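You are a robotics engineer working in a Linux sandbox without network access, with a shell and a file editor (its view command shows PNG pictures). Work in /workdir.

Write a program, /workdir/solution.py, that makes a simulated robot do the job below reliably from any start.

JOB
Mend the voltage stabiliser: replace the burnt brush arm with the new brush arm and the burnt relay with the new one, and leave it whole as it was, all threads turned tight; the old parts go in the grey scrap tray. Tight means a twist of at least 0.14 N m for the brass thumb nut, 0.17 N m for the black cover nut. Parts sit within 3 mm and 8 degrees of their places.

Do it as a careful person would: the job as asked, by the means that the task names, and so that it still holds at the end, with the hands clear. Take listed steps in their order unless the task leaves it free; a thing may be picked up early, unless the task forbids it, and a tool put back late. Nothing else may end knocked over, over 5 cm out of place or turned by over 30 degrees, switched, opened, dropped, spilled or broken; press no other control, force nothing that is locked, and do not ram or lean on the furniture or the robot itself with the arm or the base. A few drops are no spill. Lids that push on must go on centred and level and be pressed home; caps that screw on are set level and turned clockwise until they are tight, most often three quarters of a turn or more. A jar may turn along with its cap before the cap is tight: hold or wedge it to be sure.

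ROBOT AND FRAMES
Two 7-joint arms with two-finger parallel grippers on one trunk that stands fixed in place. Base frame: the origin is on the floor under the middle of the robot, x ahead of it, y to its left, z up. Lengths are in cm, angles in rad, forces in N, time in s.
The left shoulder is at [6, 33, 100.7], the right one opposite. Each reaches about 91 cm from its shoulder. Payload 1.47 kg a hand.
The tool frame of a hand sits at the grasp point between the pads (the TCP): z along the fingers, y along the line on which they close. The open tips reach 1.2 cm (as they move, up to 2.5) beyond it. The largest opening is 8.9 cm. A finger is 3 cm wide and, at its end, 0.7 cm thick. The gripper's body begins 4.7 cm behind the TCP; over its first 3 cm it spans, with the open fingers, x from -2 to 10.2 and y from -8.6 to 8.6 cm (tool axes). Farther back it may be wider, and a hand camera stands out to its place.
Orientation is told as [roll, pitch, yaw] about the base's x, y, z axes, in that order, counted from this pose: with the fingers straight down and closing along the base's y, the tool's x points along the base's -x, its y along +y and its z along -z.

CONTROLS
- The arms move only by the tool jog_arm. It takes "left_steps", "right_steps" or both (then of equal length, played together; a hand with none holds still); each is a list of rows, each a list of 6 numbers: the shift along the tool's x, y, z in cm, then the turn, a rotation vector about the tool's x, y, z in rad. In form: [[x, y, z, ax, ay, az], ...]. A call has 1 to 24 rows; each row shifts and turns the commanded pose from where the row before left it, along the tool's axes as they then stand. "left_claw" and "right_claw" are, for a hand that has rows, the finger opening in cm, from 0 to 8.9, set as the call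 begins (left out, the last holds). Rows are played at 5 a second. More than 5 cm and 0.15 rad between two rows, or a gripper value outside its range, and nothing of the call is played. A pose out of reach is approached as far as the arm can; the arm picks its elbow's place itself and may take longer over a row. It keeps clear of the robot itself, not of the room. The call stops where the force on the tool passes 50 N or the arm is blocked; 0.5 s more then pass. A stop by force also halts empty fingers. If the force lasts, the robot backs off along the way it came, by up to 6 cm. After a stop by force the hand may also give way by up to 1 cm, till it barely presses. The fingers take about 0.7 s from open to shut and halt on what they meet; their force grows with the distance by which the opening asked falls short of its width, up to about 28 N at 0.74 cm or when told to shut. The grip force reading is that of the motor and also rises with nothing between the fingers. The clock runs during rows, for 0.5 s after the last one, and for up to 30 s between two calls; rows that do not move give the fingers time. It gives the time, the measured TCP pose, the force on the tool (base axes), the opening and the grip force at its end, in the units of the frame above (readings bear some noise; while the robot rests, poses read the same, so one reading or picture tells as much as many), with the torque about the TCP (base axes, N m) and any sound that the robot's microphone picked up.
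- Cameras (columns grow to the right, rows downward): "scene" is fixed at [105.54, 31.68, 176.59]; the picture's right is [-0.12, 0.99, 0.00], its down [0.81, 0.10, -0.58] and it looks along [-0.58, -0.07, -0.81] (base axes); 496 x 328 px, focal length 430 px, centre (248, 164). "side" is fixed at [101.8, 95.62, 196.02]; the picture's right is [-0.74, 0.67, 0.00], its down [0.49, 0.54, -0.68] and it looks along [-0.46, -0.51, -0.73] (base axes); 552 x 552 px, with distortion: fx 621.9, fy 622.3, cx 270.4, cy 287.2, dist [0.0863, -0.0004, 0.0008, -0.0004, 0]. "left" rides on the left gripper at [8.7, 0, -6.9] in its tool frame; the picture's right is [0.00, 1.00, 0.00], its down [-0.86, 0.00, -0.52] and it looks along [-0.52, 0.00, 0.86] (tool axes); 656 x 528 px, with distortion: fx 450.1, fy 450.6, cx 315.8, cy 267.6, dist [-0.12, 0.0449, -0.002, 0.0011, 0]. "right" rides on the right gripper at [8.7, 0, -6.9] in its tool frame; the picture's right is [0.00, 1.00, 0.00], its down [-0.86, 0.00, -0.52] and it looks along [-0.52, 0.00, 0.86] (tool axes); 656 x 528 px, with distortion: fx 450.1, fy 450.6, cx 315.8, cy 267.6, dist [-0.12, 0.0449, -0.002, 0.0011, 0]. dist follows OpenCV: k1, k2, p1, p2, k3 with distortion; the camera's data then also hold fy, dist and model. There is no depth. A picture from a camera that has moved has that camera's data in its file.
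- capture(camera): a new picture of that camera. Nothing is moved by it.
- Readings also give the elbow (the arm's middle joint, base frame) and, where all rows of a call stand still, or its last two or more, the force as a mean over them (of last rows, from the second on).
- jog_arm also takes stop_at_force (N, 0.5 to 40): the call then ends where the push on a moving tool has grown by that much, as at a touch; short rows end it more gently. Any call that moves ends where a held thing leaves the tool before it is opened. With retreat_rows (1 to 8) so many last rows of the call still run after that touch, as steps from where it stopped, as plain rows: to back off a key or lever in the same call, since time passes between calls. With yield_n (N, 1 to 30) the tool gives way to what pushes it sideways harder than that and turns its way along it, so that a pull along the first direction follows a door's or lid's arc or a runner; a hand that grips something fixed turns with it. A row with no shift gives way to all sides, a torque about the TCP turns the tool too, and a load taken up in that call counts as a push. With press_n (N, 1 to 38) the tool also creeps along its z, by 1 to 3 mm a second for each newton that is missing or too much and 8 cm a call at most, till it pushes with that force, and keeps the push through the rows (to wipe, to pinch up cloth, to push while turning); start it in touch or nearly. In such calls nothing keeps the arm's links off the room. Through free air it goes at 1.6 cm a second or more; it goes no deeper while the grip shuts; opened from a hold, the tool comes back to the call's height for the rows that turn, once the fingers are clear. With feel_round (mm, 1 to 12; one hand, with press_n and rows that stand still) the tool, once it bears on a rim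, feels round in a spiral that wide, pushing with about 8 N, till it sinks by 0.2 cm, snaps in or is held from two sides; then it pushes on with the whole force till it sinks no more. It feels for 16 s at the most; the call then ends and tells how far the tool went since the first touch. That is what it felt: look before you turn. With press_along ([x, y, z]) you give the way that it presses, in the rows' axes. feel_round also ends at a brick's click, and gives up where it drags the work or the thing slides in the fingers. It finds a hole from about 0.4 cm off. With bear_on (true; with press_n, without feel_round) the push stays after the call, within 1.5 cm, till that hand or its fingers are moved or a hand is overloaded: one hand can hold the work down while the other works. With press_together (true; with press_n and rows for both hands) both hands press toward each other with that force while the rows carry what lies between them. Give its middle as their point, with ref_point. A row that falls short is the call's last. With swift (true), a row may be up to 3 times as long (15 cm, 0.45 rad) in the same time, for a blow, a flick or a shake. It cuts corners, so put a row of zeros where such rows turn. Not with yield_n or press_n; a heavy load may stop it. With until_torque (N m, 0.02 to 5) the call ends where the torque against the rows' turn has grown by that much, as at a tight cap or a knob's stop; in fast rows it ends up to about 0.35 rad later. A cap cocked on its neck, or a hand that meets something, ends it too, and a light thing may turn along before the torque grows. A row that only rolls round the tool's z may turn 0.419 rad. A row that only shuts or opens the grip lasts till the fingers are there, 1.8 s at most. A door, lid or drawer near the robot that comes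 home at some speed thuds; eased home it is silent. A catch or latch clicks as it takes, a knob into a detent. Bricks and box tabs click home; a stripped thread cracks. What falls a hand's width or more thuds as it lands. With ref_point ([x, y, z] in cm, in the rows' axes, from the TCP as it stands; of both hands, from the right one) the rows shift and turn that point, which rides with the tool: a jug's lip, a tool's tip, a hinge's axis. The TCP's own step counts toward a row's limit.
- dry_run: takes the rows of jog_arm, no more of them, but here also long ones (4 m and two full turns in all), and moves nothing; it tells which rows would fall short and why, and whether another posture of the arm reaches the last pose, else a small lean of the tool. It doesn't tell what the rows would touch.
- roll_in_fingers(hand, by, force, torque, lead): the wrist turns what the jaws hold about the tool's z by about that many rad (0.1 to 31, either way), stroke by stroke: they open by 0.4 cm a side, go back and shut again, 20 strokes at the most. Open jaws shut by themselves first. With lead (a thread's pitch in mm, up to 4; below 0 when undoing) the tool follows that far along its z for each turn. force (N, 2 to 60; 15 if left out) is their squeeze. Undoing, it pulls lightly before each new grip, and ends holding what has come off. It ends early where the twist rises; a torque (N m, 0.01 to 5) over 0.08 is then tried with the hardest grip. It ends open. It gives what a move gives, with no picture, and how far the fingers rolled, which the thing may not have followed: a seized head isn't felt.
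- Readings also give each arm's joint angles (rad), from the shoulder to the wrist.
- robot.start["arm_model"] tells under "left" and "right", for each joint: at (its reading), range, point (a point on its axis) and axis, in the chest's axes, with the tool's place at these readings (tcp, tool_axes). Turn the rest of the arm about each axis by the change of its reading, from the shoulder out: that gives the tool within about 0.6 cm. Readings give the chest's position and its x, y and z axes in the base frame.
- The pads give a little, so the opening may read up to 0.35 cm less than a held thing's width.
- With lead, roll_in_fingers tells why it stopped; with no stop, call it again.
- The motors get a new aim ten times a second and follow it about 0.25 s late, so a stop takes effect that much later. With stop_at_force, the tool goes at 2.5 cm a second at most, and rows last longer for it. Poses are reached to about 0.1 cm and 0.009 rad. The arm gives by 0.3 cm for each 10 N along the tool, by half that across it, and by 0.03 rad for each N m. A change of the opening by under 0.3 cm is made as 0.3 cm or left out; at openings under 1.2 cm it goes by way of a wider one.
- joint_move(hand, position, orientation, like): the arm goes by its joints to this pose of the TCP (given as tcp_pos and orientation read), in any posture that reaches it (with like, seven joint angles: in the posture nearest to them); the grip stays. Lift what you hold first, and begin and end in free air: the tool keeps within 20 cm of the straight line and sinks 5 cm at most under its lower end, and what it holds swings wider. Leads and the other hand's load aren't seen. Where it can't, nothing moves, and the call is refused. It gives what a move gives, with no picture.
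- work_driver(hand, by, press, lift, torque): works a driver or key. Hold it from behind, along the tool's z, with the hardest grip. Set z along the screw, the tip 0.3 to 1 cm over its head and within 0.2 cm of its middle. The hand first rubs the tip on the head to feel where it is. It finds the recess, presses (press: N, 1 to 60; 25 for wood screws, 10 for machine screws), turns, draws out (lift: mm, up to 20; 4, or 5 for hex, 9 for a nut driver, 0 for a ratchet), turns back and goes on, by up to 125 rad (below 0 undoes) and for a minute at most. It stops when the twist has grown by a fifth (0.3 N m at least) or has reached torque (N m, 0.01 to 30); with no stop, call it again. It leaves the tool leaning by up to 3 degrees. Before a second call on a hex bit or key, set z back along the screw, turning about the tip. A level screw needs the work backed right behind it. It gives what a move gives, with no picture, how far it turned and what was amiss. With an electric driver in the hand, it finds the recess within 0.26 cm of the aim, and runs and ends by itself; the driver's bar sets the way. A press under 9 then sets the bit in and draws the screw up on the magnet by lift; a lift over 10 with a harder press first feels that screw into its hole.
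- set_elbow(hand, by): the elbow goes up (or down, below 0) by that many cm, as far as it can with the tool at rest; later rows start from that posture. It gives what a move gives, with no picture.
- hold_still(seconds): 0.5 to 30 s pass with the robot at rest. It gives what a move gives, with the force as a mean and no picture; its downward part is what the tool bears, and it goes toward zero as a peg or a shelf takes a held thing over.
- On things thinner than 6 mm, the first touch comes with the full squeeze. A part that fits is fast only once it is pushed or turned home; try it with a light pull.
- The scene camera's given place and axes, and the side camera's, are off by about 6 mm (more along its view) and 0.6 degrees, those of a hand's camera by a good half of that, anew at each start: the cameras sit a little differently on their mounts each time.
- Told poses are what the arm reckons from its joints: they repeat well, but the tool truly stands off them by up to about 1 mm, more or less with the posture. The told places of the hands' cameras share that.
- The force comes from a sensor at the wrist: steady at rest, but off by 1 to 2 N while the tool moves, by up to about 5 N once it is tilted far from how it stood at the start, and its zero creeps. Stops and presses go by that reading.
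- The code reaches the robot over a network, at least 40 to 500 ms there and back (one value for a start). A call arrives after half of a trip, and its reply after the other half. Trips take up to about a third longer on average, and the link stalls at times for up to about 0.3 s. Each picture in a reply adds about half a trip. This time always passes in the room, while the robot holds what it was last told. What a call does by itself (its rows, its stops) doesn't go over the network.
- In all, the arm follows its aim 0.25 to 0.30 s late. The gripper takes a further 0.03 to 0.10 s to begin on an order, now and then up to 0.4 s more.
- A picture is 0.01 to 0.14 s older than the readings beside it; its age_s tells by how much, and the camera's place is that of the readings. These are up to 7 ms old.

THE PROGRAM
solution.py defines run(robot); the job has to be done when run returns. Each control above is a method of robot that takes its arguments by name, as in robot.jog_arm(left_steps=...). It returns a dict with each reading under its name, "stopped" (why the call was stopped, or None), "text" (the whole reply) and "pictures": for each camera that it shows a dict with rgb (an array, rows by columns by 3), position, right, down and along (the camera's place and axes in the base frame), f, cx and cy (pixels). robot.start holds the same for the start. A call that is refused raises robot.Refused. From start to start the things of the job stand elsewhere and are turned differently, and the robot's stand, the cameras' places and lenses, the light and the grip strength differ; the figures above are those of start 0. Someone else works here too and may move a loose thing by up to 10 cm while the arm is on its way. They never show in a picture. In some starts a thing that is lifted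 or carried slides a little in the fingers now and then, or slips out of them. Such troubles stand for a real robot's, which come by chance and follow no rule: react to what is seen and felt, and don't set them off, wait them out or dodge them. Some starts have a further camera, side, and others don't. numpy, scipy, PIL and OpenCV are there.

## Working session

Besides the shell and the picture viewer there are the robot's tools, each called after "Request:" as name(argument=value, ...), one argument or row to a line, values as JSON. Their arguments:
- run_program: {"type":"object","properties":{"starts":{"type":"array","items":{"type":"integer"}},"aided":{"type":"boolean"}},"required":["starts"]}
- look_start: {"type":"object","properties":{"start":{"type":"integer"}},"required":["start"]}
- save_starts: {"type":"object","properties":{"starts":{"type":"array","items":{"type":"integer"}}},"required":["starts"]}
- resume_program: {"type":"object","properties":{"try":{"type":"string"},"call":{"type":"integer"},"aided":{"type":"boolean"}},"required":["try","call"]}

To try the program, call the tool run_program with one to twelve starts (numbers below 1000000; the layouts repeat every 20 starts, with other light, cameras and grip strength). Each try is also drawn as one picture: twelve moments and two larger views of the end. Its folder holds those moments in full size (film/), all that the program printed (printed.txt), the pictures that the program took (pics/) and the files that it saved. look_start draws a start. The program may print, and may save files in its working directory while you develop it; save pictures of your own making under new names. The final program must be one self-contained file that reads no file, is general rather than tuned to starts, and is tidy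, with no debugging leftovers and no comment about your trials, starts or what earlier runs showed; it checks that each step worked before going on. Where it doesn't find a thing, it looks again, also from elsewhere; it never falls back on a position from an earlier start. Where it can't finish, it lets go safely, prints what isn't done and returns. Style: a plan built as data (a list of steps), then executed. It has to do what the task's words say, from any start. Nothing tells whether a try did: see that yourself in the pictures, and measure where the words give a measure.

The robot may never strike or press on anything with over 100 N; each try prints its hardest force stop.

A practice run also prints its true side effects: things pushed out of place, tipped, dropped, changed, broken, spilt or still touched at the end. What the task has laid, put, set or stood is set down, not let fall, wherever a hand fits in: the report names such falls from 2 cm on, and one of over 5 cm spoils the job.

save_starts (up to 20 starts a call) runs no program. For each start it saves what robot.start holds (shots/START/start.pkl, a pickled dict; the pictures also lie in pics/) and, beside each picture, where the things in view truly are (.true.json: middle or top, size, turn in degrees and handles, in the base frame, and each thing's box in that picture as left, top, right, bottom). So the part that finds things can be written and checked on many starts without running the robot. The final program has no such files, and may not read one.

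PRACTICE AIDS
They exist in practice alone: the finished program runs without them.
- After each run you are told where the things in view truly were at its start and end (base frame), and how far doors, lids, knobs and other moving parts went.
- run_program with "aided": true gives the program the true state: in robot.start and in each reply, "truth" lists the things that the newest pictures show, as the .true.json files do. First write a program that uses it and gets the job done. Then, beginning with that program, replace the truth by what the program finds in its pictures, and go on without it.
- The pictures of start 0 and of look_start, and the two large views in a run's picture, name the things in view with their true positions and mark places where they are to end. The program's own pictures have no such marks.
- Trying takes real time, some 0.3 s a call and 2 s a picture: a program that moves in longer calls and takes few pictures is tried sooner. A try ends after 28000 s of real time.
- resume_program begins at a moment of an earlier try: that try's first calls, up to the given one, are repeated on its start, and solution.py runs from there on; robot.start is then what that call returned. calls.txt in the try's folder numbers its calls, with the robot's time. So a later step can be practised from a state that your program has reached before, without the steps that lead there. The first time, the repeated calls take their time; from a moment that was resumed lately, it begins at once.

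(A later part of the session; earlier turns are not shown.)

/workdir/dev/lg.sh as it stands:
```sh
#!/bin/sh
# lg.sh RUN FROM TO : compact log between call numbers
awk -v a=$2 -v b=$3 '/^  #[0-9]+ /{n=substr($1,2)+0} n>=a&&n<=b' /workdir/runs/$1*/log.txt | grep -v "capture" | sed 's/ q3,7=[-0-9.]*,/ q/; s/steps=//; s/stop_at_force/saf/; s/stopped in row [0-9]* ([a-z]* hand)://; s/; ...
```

```bash
cd /workdir; dev/lg.sh 029_start7 448 680 190 | grep -v "match\|travel>\|>travel\|TRUE [g]\|TRUE burnt\|TRUE new b\|TRUE brass\|wind_back>\|claw \|settle\|weigh\|touch>\|reach>\|>bear"
```

```text
 #448 t859.3 present>move 3:[-0.24,0.05,0.94,0,-0.01,-0.0] > p[55.62,11.4,84.3] F[0.3,0.6,-0.5] Tz0.02 w2.08 q-1.506 
 #450 t863.3 plug_in>feel 14:[-0.2,0.03,1.33,0.01,0,-0.0] saf=3 > p[55.69,11.41,83.71] F[1.1,0.3,-0.4] Tz0.01 w2.08 q-1.513 STOP 
 #451 t880.7 plug_in>press 2:[0] press_n=8 press_along=[-0.13, -0.0, 0.99] feel_round=4 > p[55.46,11.48,83.54] F[-0.01,1.22,7.13] Tz-0.04 w2.08 q-1.52 the left tool went since the first touc
 #452 t882.2 plug_in>ease_off 4:[0.04,-0.01,-0.26] > p[55.44,11.48,83.55] F[13.76,-4.7,-0.9] Tz-0.06 w2.08 q-1.52 
 #470 t910.1 plug_in>relax 2:[0.66,-0.92,-2.57,0.03,0.01,-0.0] > p[55.36,11.48,83.0] F[12.2,-3.5,-0.3] Tz-0.1 w2.08 q-1.515 
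 #475 t918.2 descend>feel 6:[0.03,0,2.66] saf=7 > p[55.56,11.09,86.86] F[0.5,0.2,-0.4] Tz0.02 w0.0 q-1.307 
 PROUD new relay 0.07
STEP 14 ('put_on', 'cover') call 478 t925.8 level 75.92
 TRUE voltage stabiliser 56.4 15.9 81.1 -92.0 0
 TRUE new relay 55.4 11.1 80.6 -91.0 1
 #485 t936.1 descend>feel 2:[0,-0.01,0.93] saf=7 > p[56.05,41.9,90.67] F[0.2,0.4,0.1] Tz0.01 w3.4 q-1.888 
 TRUE red steel cover 56.0 41.9 81.6 -91.0 0
 #491 t943.5 lift_out>feel 4:[0,0,-1.2] saf=9 > p[56.0,41.92,89.05] F[0.2,0.1,-3.4] Tz0.01 w1.41 q-1.901 
 #492 t944.7 lift_out>move 2:[0,0,-0.5] > p[56.0,41.89,89.55] F[0.6,0.3,-3.5] Tz0.01 w1.41 q-1.895 
 #496 t951.4 descend>feel 1:[-0.04,0.02,0.36,0,0,-0.01] saf=7 > p[56.33,15.88,98.94] F[0.2,0.4,-3.2] Tz0.01 w1.41 q-1.342 
 TRUE red steel cover 56.3 15.9 92.6 -92.0 0
 GRASP cover [-0. -0. 0.01] [ 0. -0. 0.] -0.0 
 #498 t953.2 present>move 3:[-0.02,-0.04,0.93,0.01,0,0.0] > p[56.4,15.96,97.96] F[0.2,0.4,-3.2] Tz0.0 w1.41 q-1.344 
 #502 t962.1 thread_on>feel 24:[0.01,0,5.85] saf=3.5 > p[56.4,15.95,92.31] F[0.0,0.2,-3.2] Tz0.02 w1.41 q-1.37 
 #503 t966.2 thread_on>feel 16:[0.01,0,3.9] saf=3.5 > p[56.41,15.91,88.68] F[0.2,0.1,-2.4] Tz0.0 w1.41 q-1.388 STOP 
STEP 15 ('screw_on', 'first cover nut') call 504 t967.4 level 75.92
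 TRUE red steel cover 56.4 15.9 82.4 -92.0 0
 #511 t978.6 descend>feel 6:[-0.05,0,2.57] saf=7 > p[42.79,5.7,81.22] F[0.2,0.1,0.1] Tz0.01 w3.44 q-0.04 
 #519 t987.8 lift_out>feel 4:[0,0,-1.2] saf=9 > p[42.88,5.81,79.81] F[0.2,0.4,-0.2] Tz0.0 w2.35 q-0.056 
 TRUE black cover nut 52.6 23.0 88.5 -33.0 0
 TRUE black cover nut 52.6 23.0 88.4 -34.0 0
 GRASP first cover nut None None None 
 #525 t995.8 present>move 3:[0.06,-0.03,0.86] > p[52.79,23.21,89.36] F[0.2,0.3,0.0] Tz0.01 w2.35 q-0.026 
 #530 t1002.3 thread_on>feel 18:[0.01,0,2.09] saf=3.5 > p[52.72,23.14,88.73] F[0.2,0.2,-0.1] Tz0.02 w2.35 q-0.028 STOP 
 #531 t1004.1 thread_on>press 5:[0] press_n=7 press_along=[0.0, -0.0, 1.0] > p[52.68,23.13,88.09] F[-3.03,0.55,3.88] Tz0.0 w2.35 q-0.035 
 #532 t1005.7 thread_on>ease_off 4:[0,0,-0.13] > p[52.67,23.13,88.09] F[-4.85,0.98,5.66] Tz0.01 w2.35 q-0.033 
 #533 t1007.2 thread_on>ease_off 4:[0,0,-0.2] > p[52.67,23.13,88.09] F[-2.95,0.5,1.73] Tz0.02 w2.35 q-0.033 
 #534 t1008.6 thread_on>feel 7:[0.01,0,0.83] saf=3.5 > p[52.67,23.13,88.09] F[-0.2,0.0,0.2] Tz0.01 w2.35 q-0.031 STOP 
 #536 t1010.9 screw_on>move 2:[-0.01,0,-2.5] > p[52.72,23.07,90.57] F[0.4,0.4,-0.3] Tz0.0 w3.44 q-0.01 
 TRUE black cover nut 42.9 13.9 76.8 124.0 0
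 TRUE black cover nut 52.6 23.0 86.3 -34.0 0
 #546 t1026.2 screw_on 1:[0,0,0.1] > p[52.58,23.15,88.19] F[-3.8,1.0,3.0] Tz0.01 w2.35 q2.501 
 #547 t1029.6 screw_on>roll 13:[0,0,0.08,0,0,5.1] until_torque=0.12 > p[52.56,23.09,88.09] F[-4.2,-0.3,5.7] Tz0.03 w2.35 q-2.531 
 #552 t1041.2 screw_on>roll 13:[0,0,0.08,0,0,5.16] until_torque=0.12 > p[52.59,23.1,88.1] F[-0.2,-2.1,0.1] Tz0.04 w2.29 q-2.541 
 #556 t1051.0 screw_on>roll 13:[0,0,0.08,0,0,5.15] until_torque=0.12 > p[52.61,23.12,88.01] F[-0.8,-1.0,2.1] Tz-0.03 w2.31 q-2.562 
 #560 t1061.2 screw_on>roll 13:[0,0,0.08,0,0,5.16] until_torque=0.12 > p[52.59,23.08,87.88] F[-0.5,-1.3,2.3] Tz0.02 w2.35 q-2.541 
 #564 t1070.8 screw_on>roll 13:[0,0,0.08,0,0,5.13] until_torque=0.12 > p[52.54,23.09,87.74] F[-0.4,-1.4,2.4] Tz0.01 w2.39 q-2.539 
 #568 t1080.0 screw_on>roll 13:[0,0,0.08,0,0,5.14] until_torque=0.12 > p[52.59,23.1,87.61] F[-1.8,-1.3,2.7] Tz0.02 w2.35 q-2.548 
 #573 t1090.7 screw_on>roll 13:[0,0,0.08,0,0,5.15] until_torque=0.12 > p[52.6,23.11,87.77] F[-1.5,-1.8,1.8] Tz0.02 w2.31 q-2.539 
 #577 t1098.5 screw_on>roll 13:[0,0,0.08,0,0,5.14] until_torque=0.12 > p[52.61,23.11,87.69] F[-2.4,1.1,1.4] Tz-0.02 w2.31 q0.86 STOP the torque grew by the amount asked
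 #581 t1117.5 screw_on roll_in_fingers by=12 force=28 torque=0.27 lead=1.0 > p[52.59,23.13,87.84] F[0.16,0.66,-0.29] Tz0.01 w3.59 q-1.028 STOP fingers rolled: 0.785 | strokes: 2 | stopped: t
 #584 t1122.2 descend>feel 4:[0.06,0.01,1.57] saf=7 > p[52.64,23.09,90.83] F[0.2,0.6,-0.3] Tz-0.01 w0.0 q-1.408 
 PROUD first cover nut -0.01
STEP 16 ('screw_on', 'second cover nut') call 587 t1129.8 level 75.92
 TRUE black cover nut 52.6 23.0 85.8 -68.0 0
 #594 t1140.1 descend>feel 8:[-0.06,0.02,3.77] saf=7 > p[42.9,13.84,81.32] F[0.0,0.7,-0.4] Tz0.01 w3.4 q-1.745 
 TRUE black cover nut 42.8 13.9 76.8 124.0 0
 #602 t1149.3 lift_out>feel 4:[0,0,-1.2] saf=9 > p[42.9,13.92,79.84] F[0.1,0.5,-0.6] Tz0.0 w2.29 q-1.737 
 TRUE black cover nut 60.2 8.7 90.0 -141.0 0
 TRUE black cover nut 60.2 8.7 88.5 -141.0 0
 TRUE black cover nut 52.6 23.0 85.8 -68.0 0
 GRASP second cover nut None None None 
 #609 t1159.0 present>move 3:[-0.02,0,0.95] > p[60.32,8.81,89.39] F[0.1,0.7,-0.3] Tz0.01 w2.29 q-0.195 
 #611 t1162.7 thread_on>feel 18:[0,0,2.1] saf=3.5 > p[60.3,8.83,88.76] F[0.0,0.7,-0.4] Tz0.0 w2.29 q-0.197 STOP 
 #612 t1164.5 thread_on>press 5:[0] press_n=7 press_along=[-0.0, -0.0, 1.0] > p[60.25,8.84,88.13] F[-3.2,2.03,3.35] Tz-0.02 w2.29 q-0.197 
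 #613 t1166.0 thread_on>ease_off 4:[0,0,-0.11] > p[60.25,8.84,88.13] F[-5.32,2.91,5.96] Tz-0.01 w2.29 q-0.197 
 #614 t1167.6 thread_on>ease_off 4:[0,0,-0.21] > p[60.25,8.84,88.13] F[-3.69,2.23,2.96] Tz-0.01 w2.29 q-0.197 
 #615 t1169.2 thread_on>ease_off 4:[0,0,-0.09] > p[60.25,8.84,88.13] F[-2.92,1.88,1.46] Tz-0.01 w2.29 q-0.197 
 #616 t1170.7 thread_on>feel 8:[0,0,0.84] saf=3.5 > p[60.25,8.85,88.13] F[0.1,0.7,0.3] Tz0.01 w2.29 q-0.197 STOP 
 #618 t1173.1 screw_on>move 2:[0,0,-2.5] > p[60.34,8.81,90.68] F[0.0,0.9,-0.4] Tz0.01 w3.4 q-0.192 
 TRUE black cover nut 60.2 8.8 86.3 -141.0 0
 #628 t1188.5 screw_on 1:[0,0,0.1] > p[60.2,8.86,88.08] F[-0.8,1.0,1.8] Tz0.02 w2.39 q2.388 
 #629 t1191.8 screw_on>roll 13:[0,0,0.08,0,0,4.99] until_torque=0.12 > p[60.2,8.9,88.02] F[-0.4,1.0,2.5] Tz0.03 w2.39 q-2.286 
 #634 t1202.4 screw_on>roll 12:[0,0,0.08,0,0,4.9] until_torque=0.12 > p[60.12,8.88,87.97] F[-0.7,-2.0,-0.2] Tz0.03 w2.31 q-2.306 
 #638 t1211.7 screw_on>roll 12:[0,0,0.08,0,0,4.89] until_torque=0.12 > p[60.12,8.86,87.86] F[-0.9,-2.2,0.0] Tz0.03 w2.29 q-2.311 
 #643 t1222.2 screw_on>roll 12:[0,0,0.08,0,0,4.91] until_torque=0.12 > p[60.18,8.88,87.94] F[-0.9,-0.2,2.2] Tz0.0 w2.35 q-2.309 
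 #647 t1231.5 screw_on>roll 12:[0,0,0.08,0,0,4.9] until_torque=0.12 > p[60.17,8.88,87.8] F[-0.5,-1.7,2.0] Tz0.02 w2.39 q-2.306 
 #651 t1241.2 screw_on>roll 12:[0,0,0.08,0,0,4.89] until_torque=0.12 > p[60.2,8.88,87.74] F[-0.1,1.0,2.2] Tz-0.01 w2.39 q-2.285 
 #656 t1251.8 screw_on>roll 12:[0,0,0.08,0,0,4.89] until_torque=0.12 > p[60.2,8.87,87.74] F[0.7,0.7,-0.4] Tz-0.03 w2.35 q-2.29 
 #660 t1261.4 screw_on>roll 12:[0,0,0.08,0,0,4.89] until_torque=0.12 > p[60.18,8.92,87.67] F[0.9,0.3,-0.3] Tz-0.13 w2.29 q-0.885 STOP the torque grew by the amount asked
 #664 t1279.1 screw_on roll_in_fingers by=12 force=28 torque=0.27 lead=1.0 > p[60.23,8.83,87.84] F[-0.34,0.55,-0.29] Tz0.01 w3.59 q-0.613 STOP fingers rolled: 0.401 | strokes: 2 | stopped: t
 #667 t1284.4 descend>feel 4:[-0.02,0.01,1.55,0,0,0.01] saf=7 > p[60.24,8.94,90.78] F[-0.3,0.5,-0.3] Tz0.0 w0.0 q-1.162 
 PROUD second cover nut 0.02
STEP 17 ('put_back',) call 670 t1291.8 level 75.92
STEP 18 ('withdraw',) call 670 t1291.8 level 75.92
STEP 19 end call 673 t1299.2 level 75.92
 #674 t1300.5 hold_still seconds=0.5 > p[35.89,50.9,108.86] F[-0.14,0.57,-0.38] Tz0.0 w8.88 q0.127 
```

View /workdir/runs/029_start7/film.png

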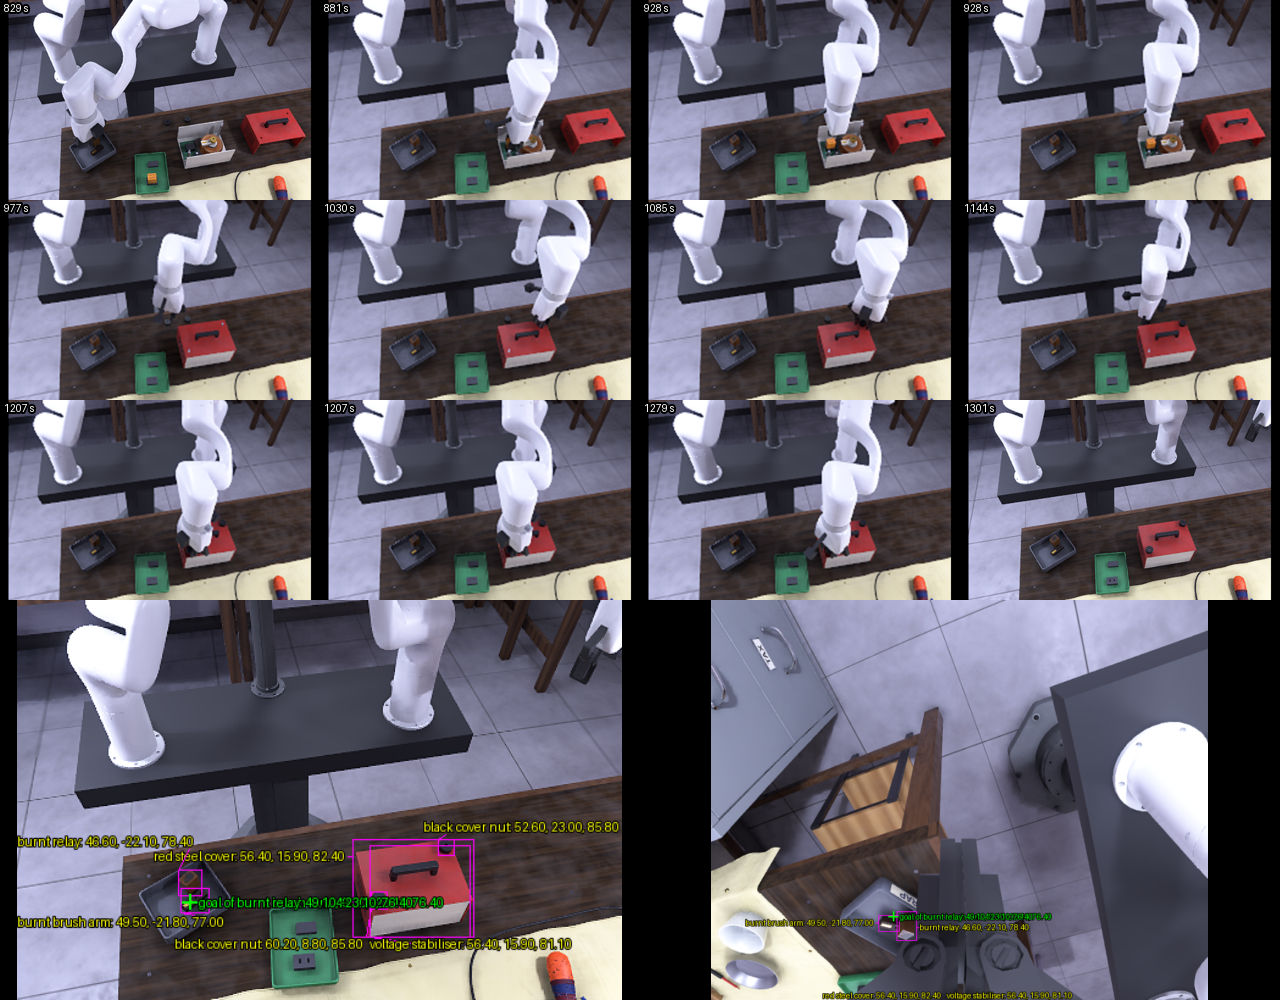

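```bash
cd /workdir && wc -l src/*.py && cat src/a_head.py src/d_hand.py
```

```text
  162 src/a_head.py
  461 src/b_vision.py
  121 src/c_things.py
  190 src/d_hand.py
  105 src/d_room.py
  310 src/e_bench.py
  584 src/f_job.py
 1933 total
"""Mends the voltage stabiliser: a new brush arm and a new relay, the burnt ones in the scrap tray.

The left hand does the work and measures everything by fitting edge models to the pictures of its
camera. The right hand holds the chassis down while the relay is pulled. Lengths are in cm.
"""
from collections import namedtuple
from functools import lru_cache

import cv2
import numpy as np
from scipy.ndimage import gaussian_filter1d
from scipy.spatial.transform import Rotation


class Trouble(Exception):
    """A step did not go as planned."""


# ---------------------------------------------------------------- frames and kinematics

UP = np.array([0.0, 0.0, 1.0])
DOWN = np.diag([-1.0, 1.0, -1.0])  # the tool's axes with the fingers straight down


def rot(v):
    """The rotation matrix of a rotation vector."""
    return cv2.Rodrigues(np.asarray(v, float))[0]


def rotvec(R):
    return Rotation.from_matrix(R).as_rotvec()


def rot_z(a):
    c, s = np.cos(a), np.sin(a)
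    return np.array([[c, -s, 0], [s, c, 0], [0, 0, 1.0]])


def wrap(a, period=2 * np.pi):
    return (a + period / 2) % period - period / 2


def length(v):
    return float(np.linalg.norm(v))


def unit(v):
    return np.asarray(v, float) / length(v)


class Pose:
    """A rigid frame: its origin p and its axes R."""

    def __init__(self, p, R=None):
        self.p = np.array(p, float)
        self.R = np.eye(3) if R is None else np.array(R, float)

    def __matmul__(self, other):
        if isinstance(other, Pose):
            return Pose(self @ other.p, self.R @ other.R)
        return np.asarray(other, float) @ self.R.T + self.p

    def inverse(self):
        return Pose(-self.R.T @ self.p, self.R.T)

    def shifted(self, by):
        return Pose(self.p + by, self.R)

    def raised(self, by):
        return self.shifted([0, 0, by])

    def at_height(self, z):
        return self.raised(z - self.p[2])

    def turned(self, yaw):
        """The frame after a turn about the vertical through its origin."""
        return Pose(self.p, rot_z(yaw) @ self.R)

    def nudged(self, step):
        """The frame after a shift and a turn along its own axes."""
        return Pose(self @ step[:3], self.R @ rot(step[3:]))

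    def away(self, other):
        """The level distance to another frame."""
        return length((self.p - other.p)[:2])

    @property
    def yaw(self):
        return np.arctan2(self.R[1, 0], self.R[0, 0])

    @property
    def tilt(self):
        return np.arccos(np.clip(self.R[2, 2], -1, 1))


def upright(x, y, z, yaw=0.0):
    return Pose([x, y, z], rot_z(yaw))


def pointing_down(x, y, z, yaw=0.0):
    """A tool pose with the fingers straight down; its camera looks towards `yaw`."""
    return Pose([x, y, z], rot_z(yaw) @ DOWN)


def leaning(bearing, tilt, roll=0.0):
    """Tool axes with the fingers tilted out of the vertical towards a bearing."""
    return rot_z(bearing) @ rot([0, -tilt, 0]) @ DOWN @ rot_z(roll)


class Linkage:
    """Kinematics of one arm, from the robot's own arm model."""

    def __init__(self, model, chest):
        self.at = np.array(model["at"])
        self.limits = np.array(model["range"])
        self.points = np.array(model["point"]) + chest
        self.axes = np.array(model["axis"])
        self.axes /= np.linalg.norm(self.axes, axis=1)[:, None]
        self.tcp = np.array(model["tcp"]) + chest
        self.tool = np.array(model["tool_axes"]).T
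        self.shoulder = self.points[0]
        self.sign = np.sign(self.axes[0, 2])

    def forward(self, q):
        R, t, points, axes = np.eye(3), np.zeros(3), [], []
        for p, a, d in zip(self.points, self.axes, np.asarray(q) - self.at):
            points.append(R @ p + t)
            axes.append(R @ a)
            step = rot(a * d)
            t = t + R @ (p - step @ p)
            R = R @ step
        return R @ self.tcp + t, R @ self.tool, np.array(points), np.array(axes)

    def bearing(self, p):
        return np.arctan2(p[1] - self.shoulder[1], p[0] - self.shoulder[0])

    def solve(self, pose):
        """Joint angles for a pose with the elbow up, or None where there are none."""
        p, R = pose.p, pose.R
        bearing = self.bearing(p - 24.7 * R[:, 2])
        lean = np.arctan2(R[:, 2] @ rot_z(bearing)[:, 0], -R[2, 2])
        q = np.array([self.sign * bearing, 0.3, 0, 1.9, 0, 1.1 - lean, 0])
        _, now, _, axes = self.forward(q)
        q[6] = np.arctan2(np.cross(now[:, 0], R[:, 0]) @ axes[6], now[:, 0] @ R[:, 0])
        free = [0, 1, 3, 4, 5, 6]
        for _ in range(40):
            at, now, points, axes = self.forward(q)
            error = np.r_[(p - at) / 30, cv2.Rodrigues(R @ now.T)[0].ravel()]
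            if np.abs(error).max() < 5e-4:
                q[6] = wrap(q[6])
                return q
            J = np.c_[np.cross(axes, at - points) / 30, axes][free].T
            q[free] += np.clip(np.linalg.solve(J.T @ J + 1e-4 * np.eye(6), J.T @ error), -0.4, 0.4)
            q[3] = np.clip(q[3], 0.5, 3.1)
        return None

    def ease(self, pose):
        """How far the joints stay from their limits, and the elbow from straight; below 0: out of reach."""
        q = self.solve(pose)
        if q is None:
            return -1.0
        return min((q - self.limits[:, 0]).min(), (self.limits[:, 1] - q).min(), q[3] - 0.5)


# ---------------------------------------------------------------- a hand

STILL = [0.0] * 6
ARM_SPAN = 71.0  # from the shoulder to the wrist, with the elbow still bent
STROKE = 2.6  # how far the wrist rolls to either side
GIVE = 0.04  # how far the arm gives for each newton
LENS = Pose([8.7, 0, -6.9], rot([0, -0.5433, 0]) @ rot_z(np.pi / 2))  # a hand's camera in the tool's frame


class Hand:
    """One arm with its gripper and its camera."""

    def __init__(self, robot, side):
        self.robot, self.side = robot, side
        self.linkage = Linkage(robot.start["arm_model"][side], np.array(robot.start["chest position"]))
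        self.mount = np.zeros(6)
        self.offset = np.zeros(3)  # from the tool's reading to where the camera's place puts the tool
        self.load = 0.0  # the width of what it holds
        self.aim = None  # the commanded pose, while it bears on something
        self.read(robot.start)
        self.gain = finger_gain(View(robot.start["pictures"][side]).hide_fingers(self.pose, self.opening))

    def read(self, reply):
        """Takes in a reply, and tells why its call was stopped, if it was."""
        own = {key[len(self.side) + 1:]: value for key, value in reply.items() if key.startswith(self.side + "_")}
        axes = Rotation.from_euler("xyz", own["orientation"]).as_matrix() @ DOWN
        self.pose = Pose(own["tcp_pos"] + self.offset, axes)
        self.force = np.array(own.get("mean force", own["contact_force"]))
        self.opening = own["width"]
        self.twist = self.linkage.sign * own["joint angles"][6]
        stopped = reply.get("stopped")
        if self.load and (self.opening < self.load - 0.5 or "left the tool" in (stopped or "")):
            raise Trouble("the part slipped from the fingers")
        return stopped

    def view(self):
        """A new picture, with the hand's own fingers left out."""
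        view = View(self.robot.capture(camera=self.side)["pictures"][self.side], self.mount, self.gain)
        tool = view.told @ LENS.inverse()
        self.offset = self.offset + tool.p - self.pose.p
        self.pose = tool
        return view.hide_fingers(tool, self.opening)

    def overreach(self, pose):
        """By how much a pose lies beyond the arm's comfortable reach."""
        return length(pose @ [0, 0, -24.7] - self.linkage.shoulder) - ARM_SPAN

    def within_reach(self, pose):
        """The pose, drawn towards the shoulder as far as it has to be."""
        inward = -0.25 * rot_z(self.linkage.bearing(pose.p))[:, 0]
        for _ in range(200):
            if self.overreach(pose) > 0:
                pose = pose.shifted(inward)
        return pose

    def twist_at(self, pose):
        """How far the wrist is rolled, clockwise, at a pose whose fingers point about down."""
        return wrap(self.linkage.bearing(pose.p) - np.arctan2(pose.R[0, 1] * -1, pose.R[1, 1]) + np.pi)

    def down_at(self, p, twist=0.0):
        """The pose with the fingers straight down and the wrist rolled by `twist`."""
        return pointing_down(*p, self.linkage.bearing(p) + np.pi - twist)

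    def over(self, p, distance, twist=0.0):
        """The pose that points at a place from a distance, leaning outwards as far as it must to reach."""
        for tilt in np.radians(np.arange(0, 61, 5)):
            R = leaning(self.linkage.bearing(p), tilt, np.pi + twist)
            pose = Pose(p - distance * R[:, 2], R)
            if self.overreach(pose) <= 0:
                break
        return self.within_reach(pose)

    def jog(self, rows, claw=None, **options):
        """Plays rows, and tells why they were stopped, if they were."""
        if claw is not None:
            options[self.side + "_claw"] = float(claw)
        rows = np.asarray(rows, float).tolist()
        for first in range(0, len(rows), 24):
            stopped = self.read(self.robot.jog_arm(**{self.side + "_steps": rows[first:first + 24]}, **options))
            if stopped:
                return stopped
        return None

    def way_to(self, goal, pace):
        """Poses along a straight line, with the wrist rolling the way for which it has room."""
        start = self.pose
        change = start.R.T @ goal.R
        roll = np.arctan2(change[1, 0] - change[0, 1], change[0, 0] + change[1, 1])
        if length(rotvec(change)) > 0.5:
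            joints = self.linkage.solve(goal)
            twist = self.twist_at(goal) if joints is None else self.linkage.sign * joints[6]
            spin = twist - self.twist - wrap(self.linkage.bearing(goal.p) - self.linkage.bearing(start.p))
            roll = spin + wrap(roll - spin)
        swing = rotvec(change @ rot_z(-roll))
        count = int(max(length(goal.p - start.p) / pace, np.hypot(roll, length(swing)) / 0.14)) + 1
        return [Pose(start.p + s * (goal.p - start.p), start.R @ rot(s * swing) @ rot_z(s * roll))
                for s in np.linspace(0, 1, count + 1)]

    def follow(self, way, claw=None, **options):
        steps = [a.inverse() @ b for a, b in zip(way, way[1:])]
        return self.jog([np.r_[step.p, rotvec(step.R)] for step in steps] + [STILL] * (not options), claw, **options)

    def arrive(self, way, claw=None):
        """Follows a way through free air, and makes up for a small miss of its end."""
        stopped = self.follow(way, claw)
        if not stopped and 0.4 < length(way[-1].p - self.pose.p) < 3:
            stopped = self.follow(self.way_to(way[-1], 1.0))
        if stopped or length(way[-1].p - self.pose.p) > 1.5:
            raise Trouble(f"the {self.side} hand did not get through")

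    def move(self, goal, claw=None, pace=3.0):
        self.arrive(self.way_to(goal, pace), claw)

    def swing(self, goal):
        """Goes to a pose by the joints, ending with the elbow up."""
        joints = self.linkage.solve(goal)
        if joints is None:
            raise Trouble(f"the {self.side} hand cannot reach its place")
        orientation = Rotation.from_matrix(goal.R @ DOWN).as_euler("xyz")
        if self.read(self.robot.joint_move(hand=self.side, position=(goal.p - self.offset).tolist(),
                                           orientation=orientation.tolist(), like=joints.tolist())):
            raise Trouble(f"the {self.side} hand did not get through")

    def feel(self, goal, force=3.0, pace=0.12):
        """Goes straight towards a pose until it meets something, and tells whether it did."""
        return self.follow(self.way_to(goal, pace), stop_at_force=force) is not None

    def settle(self, goal):
        """Works off what is left of the way to a pose."""
        for gain in (1.0, 0.7, 0.6):
            step = self.pose.inverse() @ goal
            turn = rotvec(step.R)
            if length(step.p) > 0.07 or length(turn) > 0.007:
                self.jog([gain * np.r_[step.p, turn]])

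    def claw(self, opening):
        self.jog([STILL], opening)

    def rise(self, by):
        """A row that goes straight up."""
        return np.r_[by * self.pose.R[2], 0, 0, 0]

    def roll(self, angle, lead=0.0, then=(), **options):
        """Rolls clockwise about the fingers' axis, advancing by `lead` for each turn."""
        count = int(abs(angle) / 0.415) + 1
        row = [0, 0, lead * angle / count / (2 * np.pi), 0, 0, angle / count]
        return self.jog([row] * count + list(then), **options)

    def press(self, force, seconds=1.0, **options):
        """Pushes straight down with a force."""
        self.jog([STILL] * int(5 * seconds), press_n=force, press_along=(-self.pose.R[2]).tolist(), **options)

    def bear(self, force, floor=-np.inf):
        """Pushes down from a touch, step by step up to a force or down to a height, and keeps pushing.

        The arm gives sideways under a load, so each step also steers against drift and sideways force.
        """
        self.weigh()
        start, rest = self.pose, self.force
        self.aim = start
        for _ in range(30):
            drift, load = self.pose.inverse() @ start.at_height(self.pose.p[2]), self.force - rest
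            if load[2] > force or self.pose.p[2] < floor:
                break
            row = 0.7 * np.r_[drift.p, rotvec(drift.R)]
            row[:3] += (0.025 * load * [1, 1, 0] - 0.2 * UP) @ self.pose.R
            self.aim = self.aim.nudged(row)
            if self.jog([row, STILL, STILL, STILL]):
                self.aim = None
                break

    def relax(self):
        """Takes back the push of `bear`."""
        aim, self.aim = self.aim, None
        if aim:
            self.follow([aim, self.pose])

    def weigh(self):
        """The upward force on the tool at rest."""
        self.jog([STILL] * 3)
        return self.force[2]

    def ease_off(self, rest):
        """Backs off until the tool bears no more than it did in free air."""
        for _ in range(3):
            push = self.force[2] - rest
            if push > 2:
                self.jog([self.rise(GIVE * (push - 1)), STILL, STILL, STILL])
```

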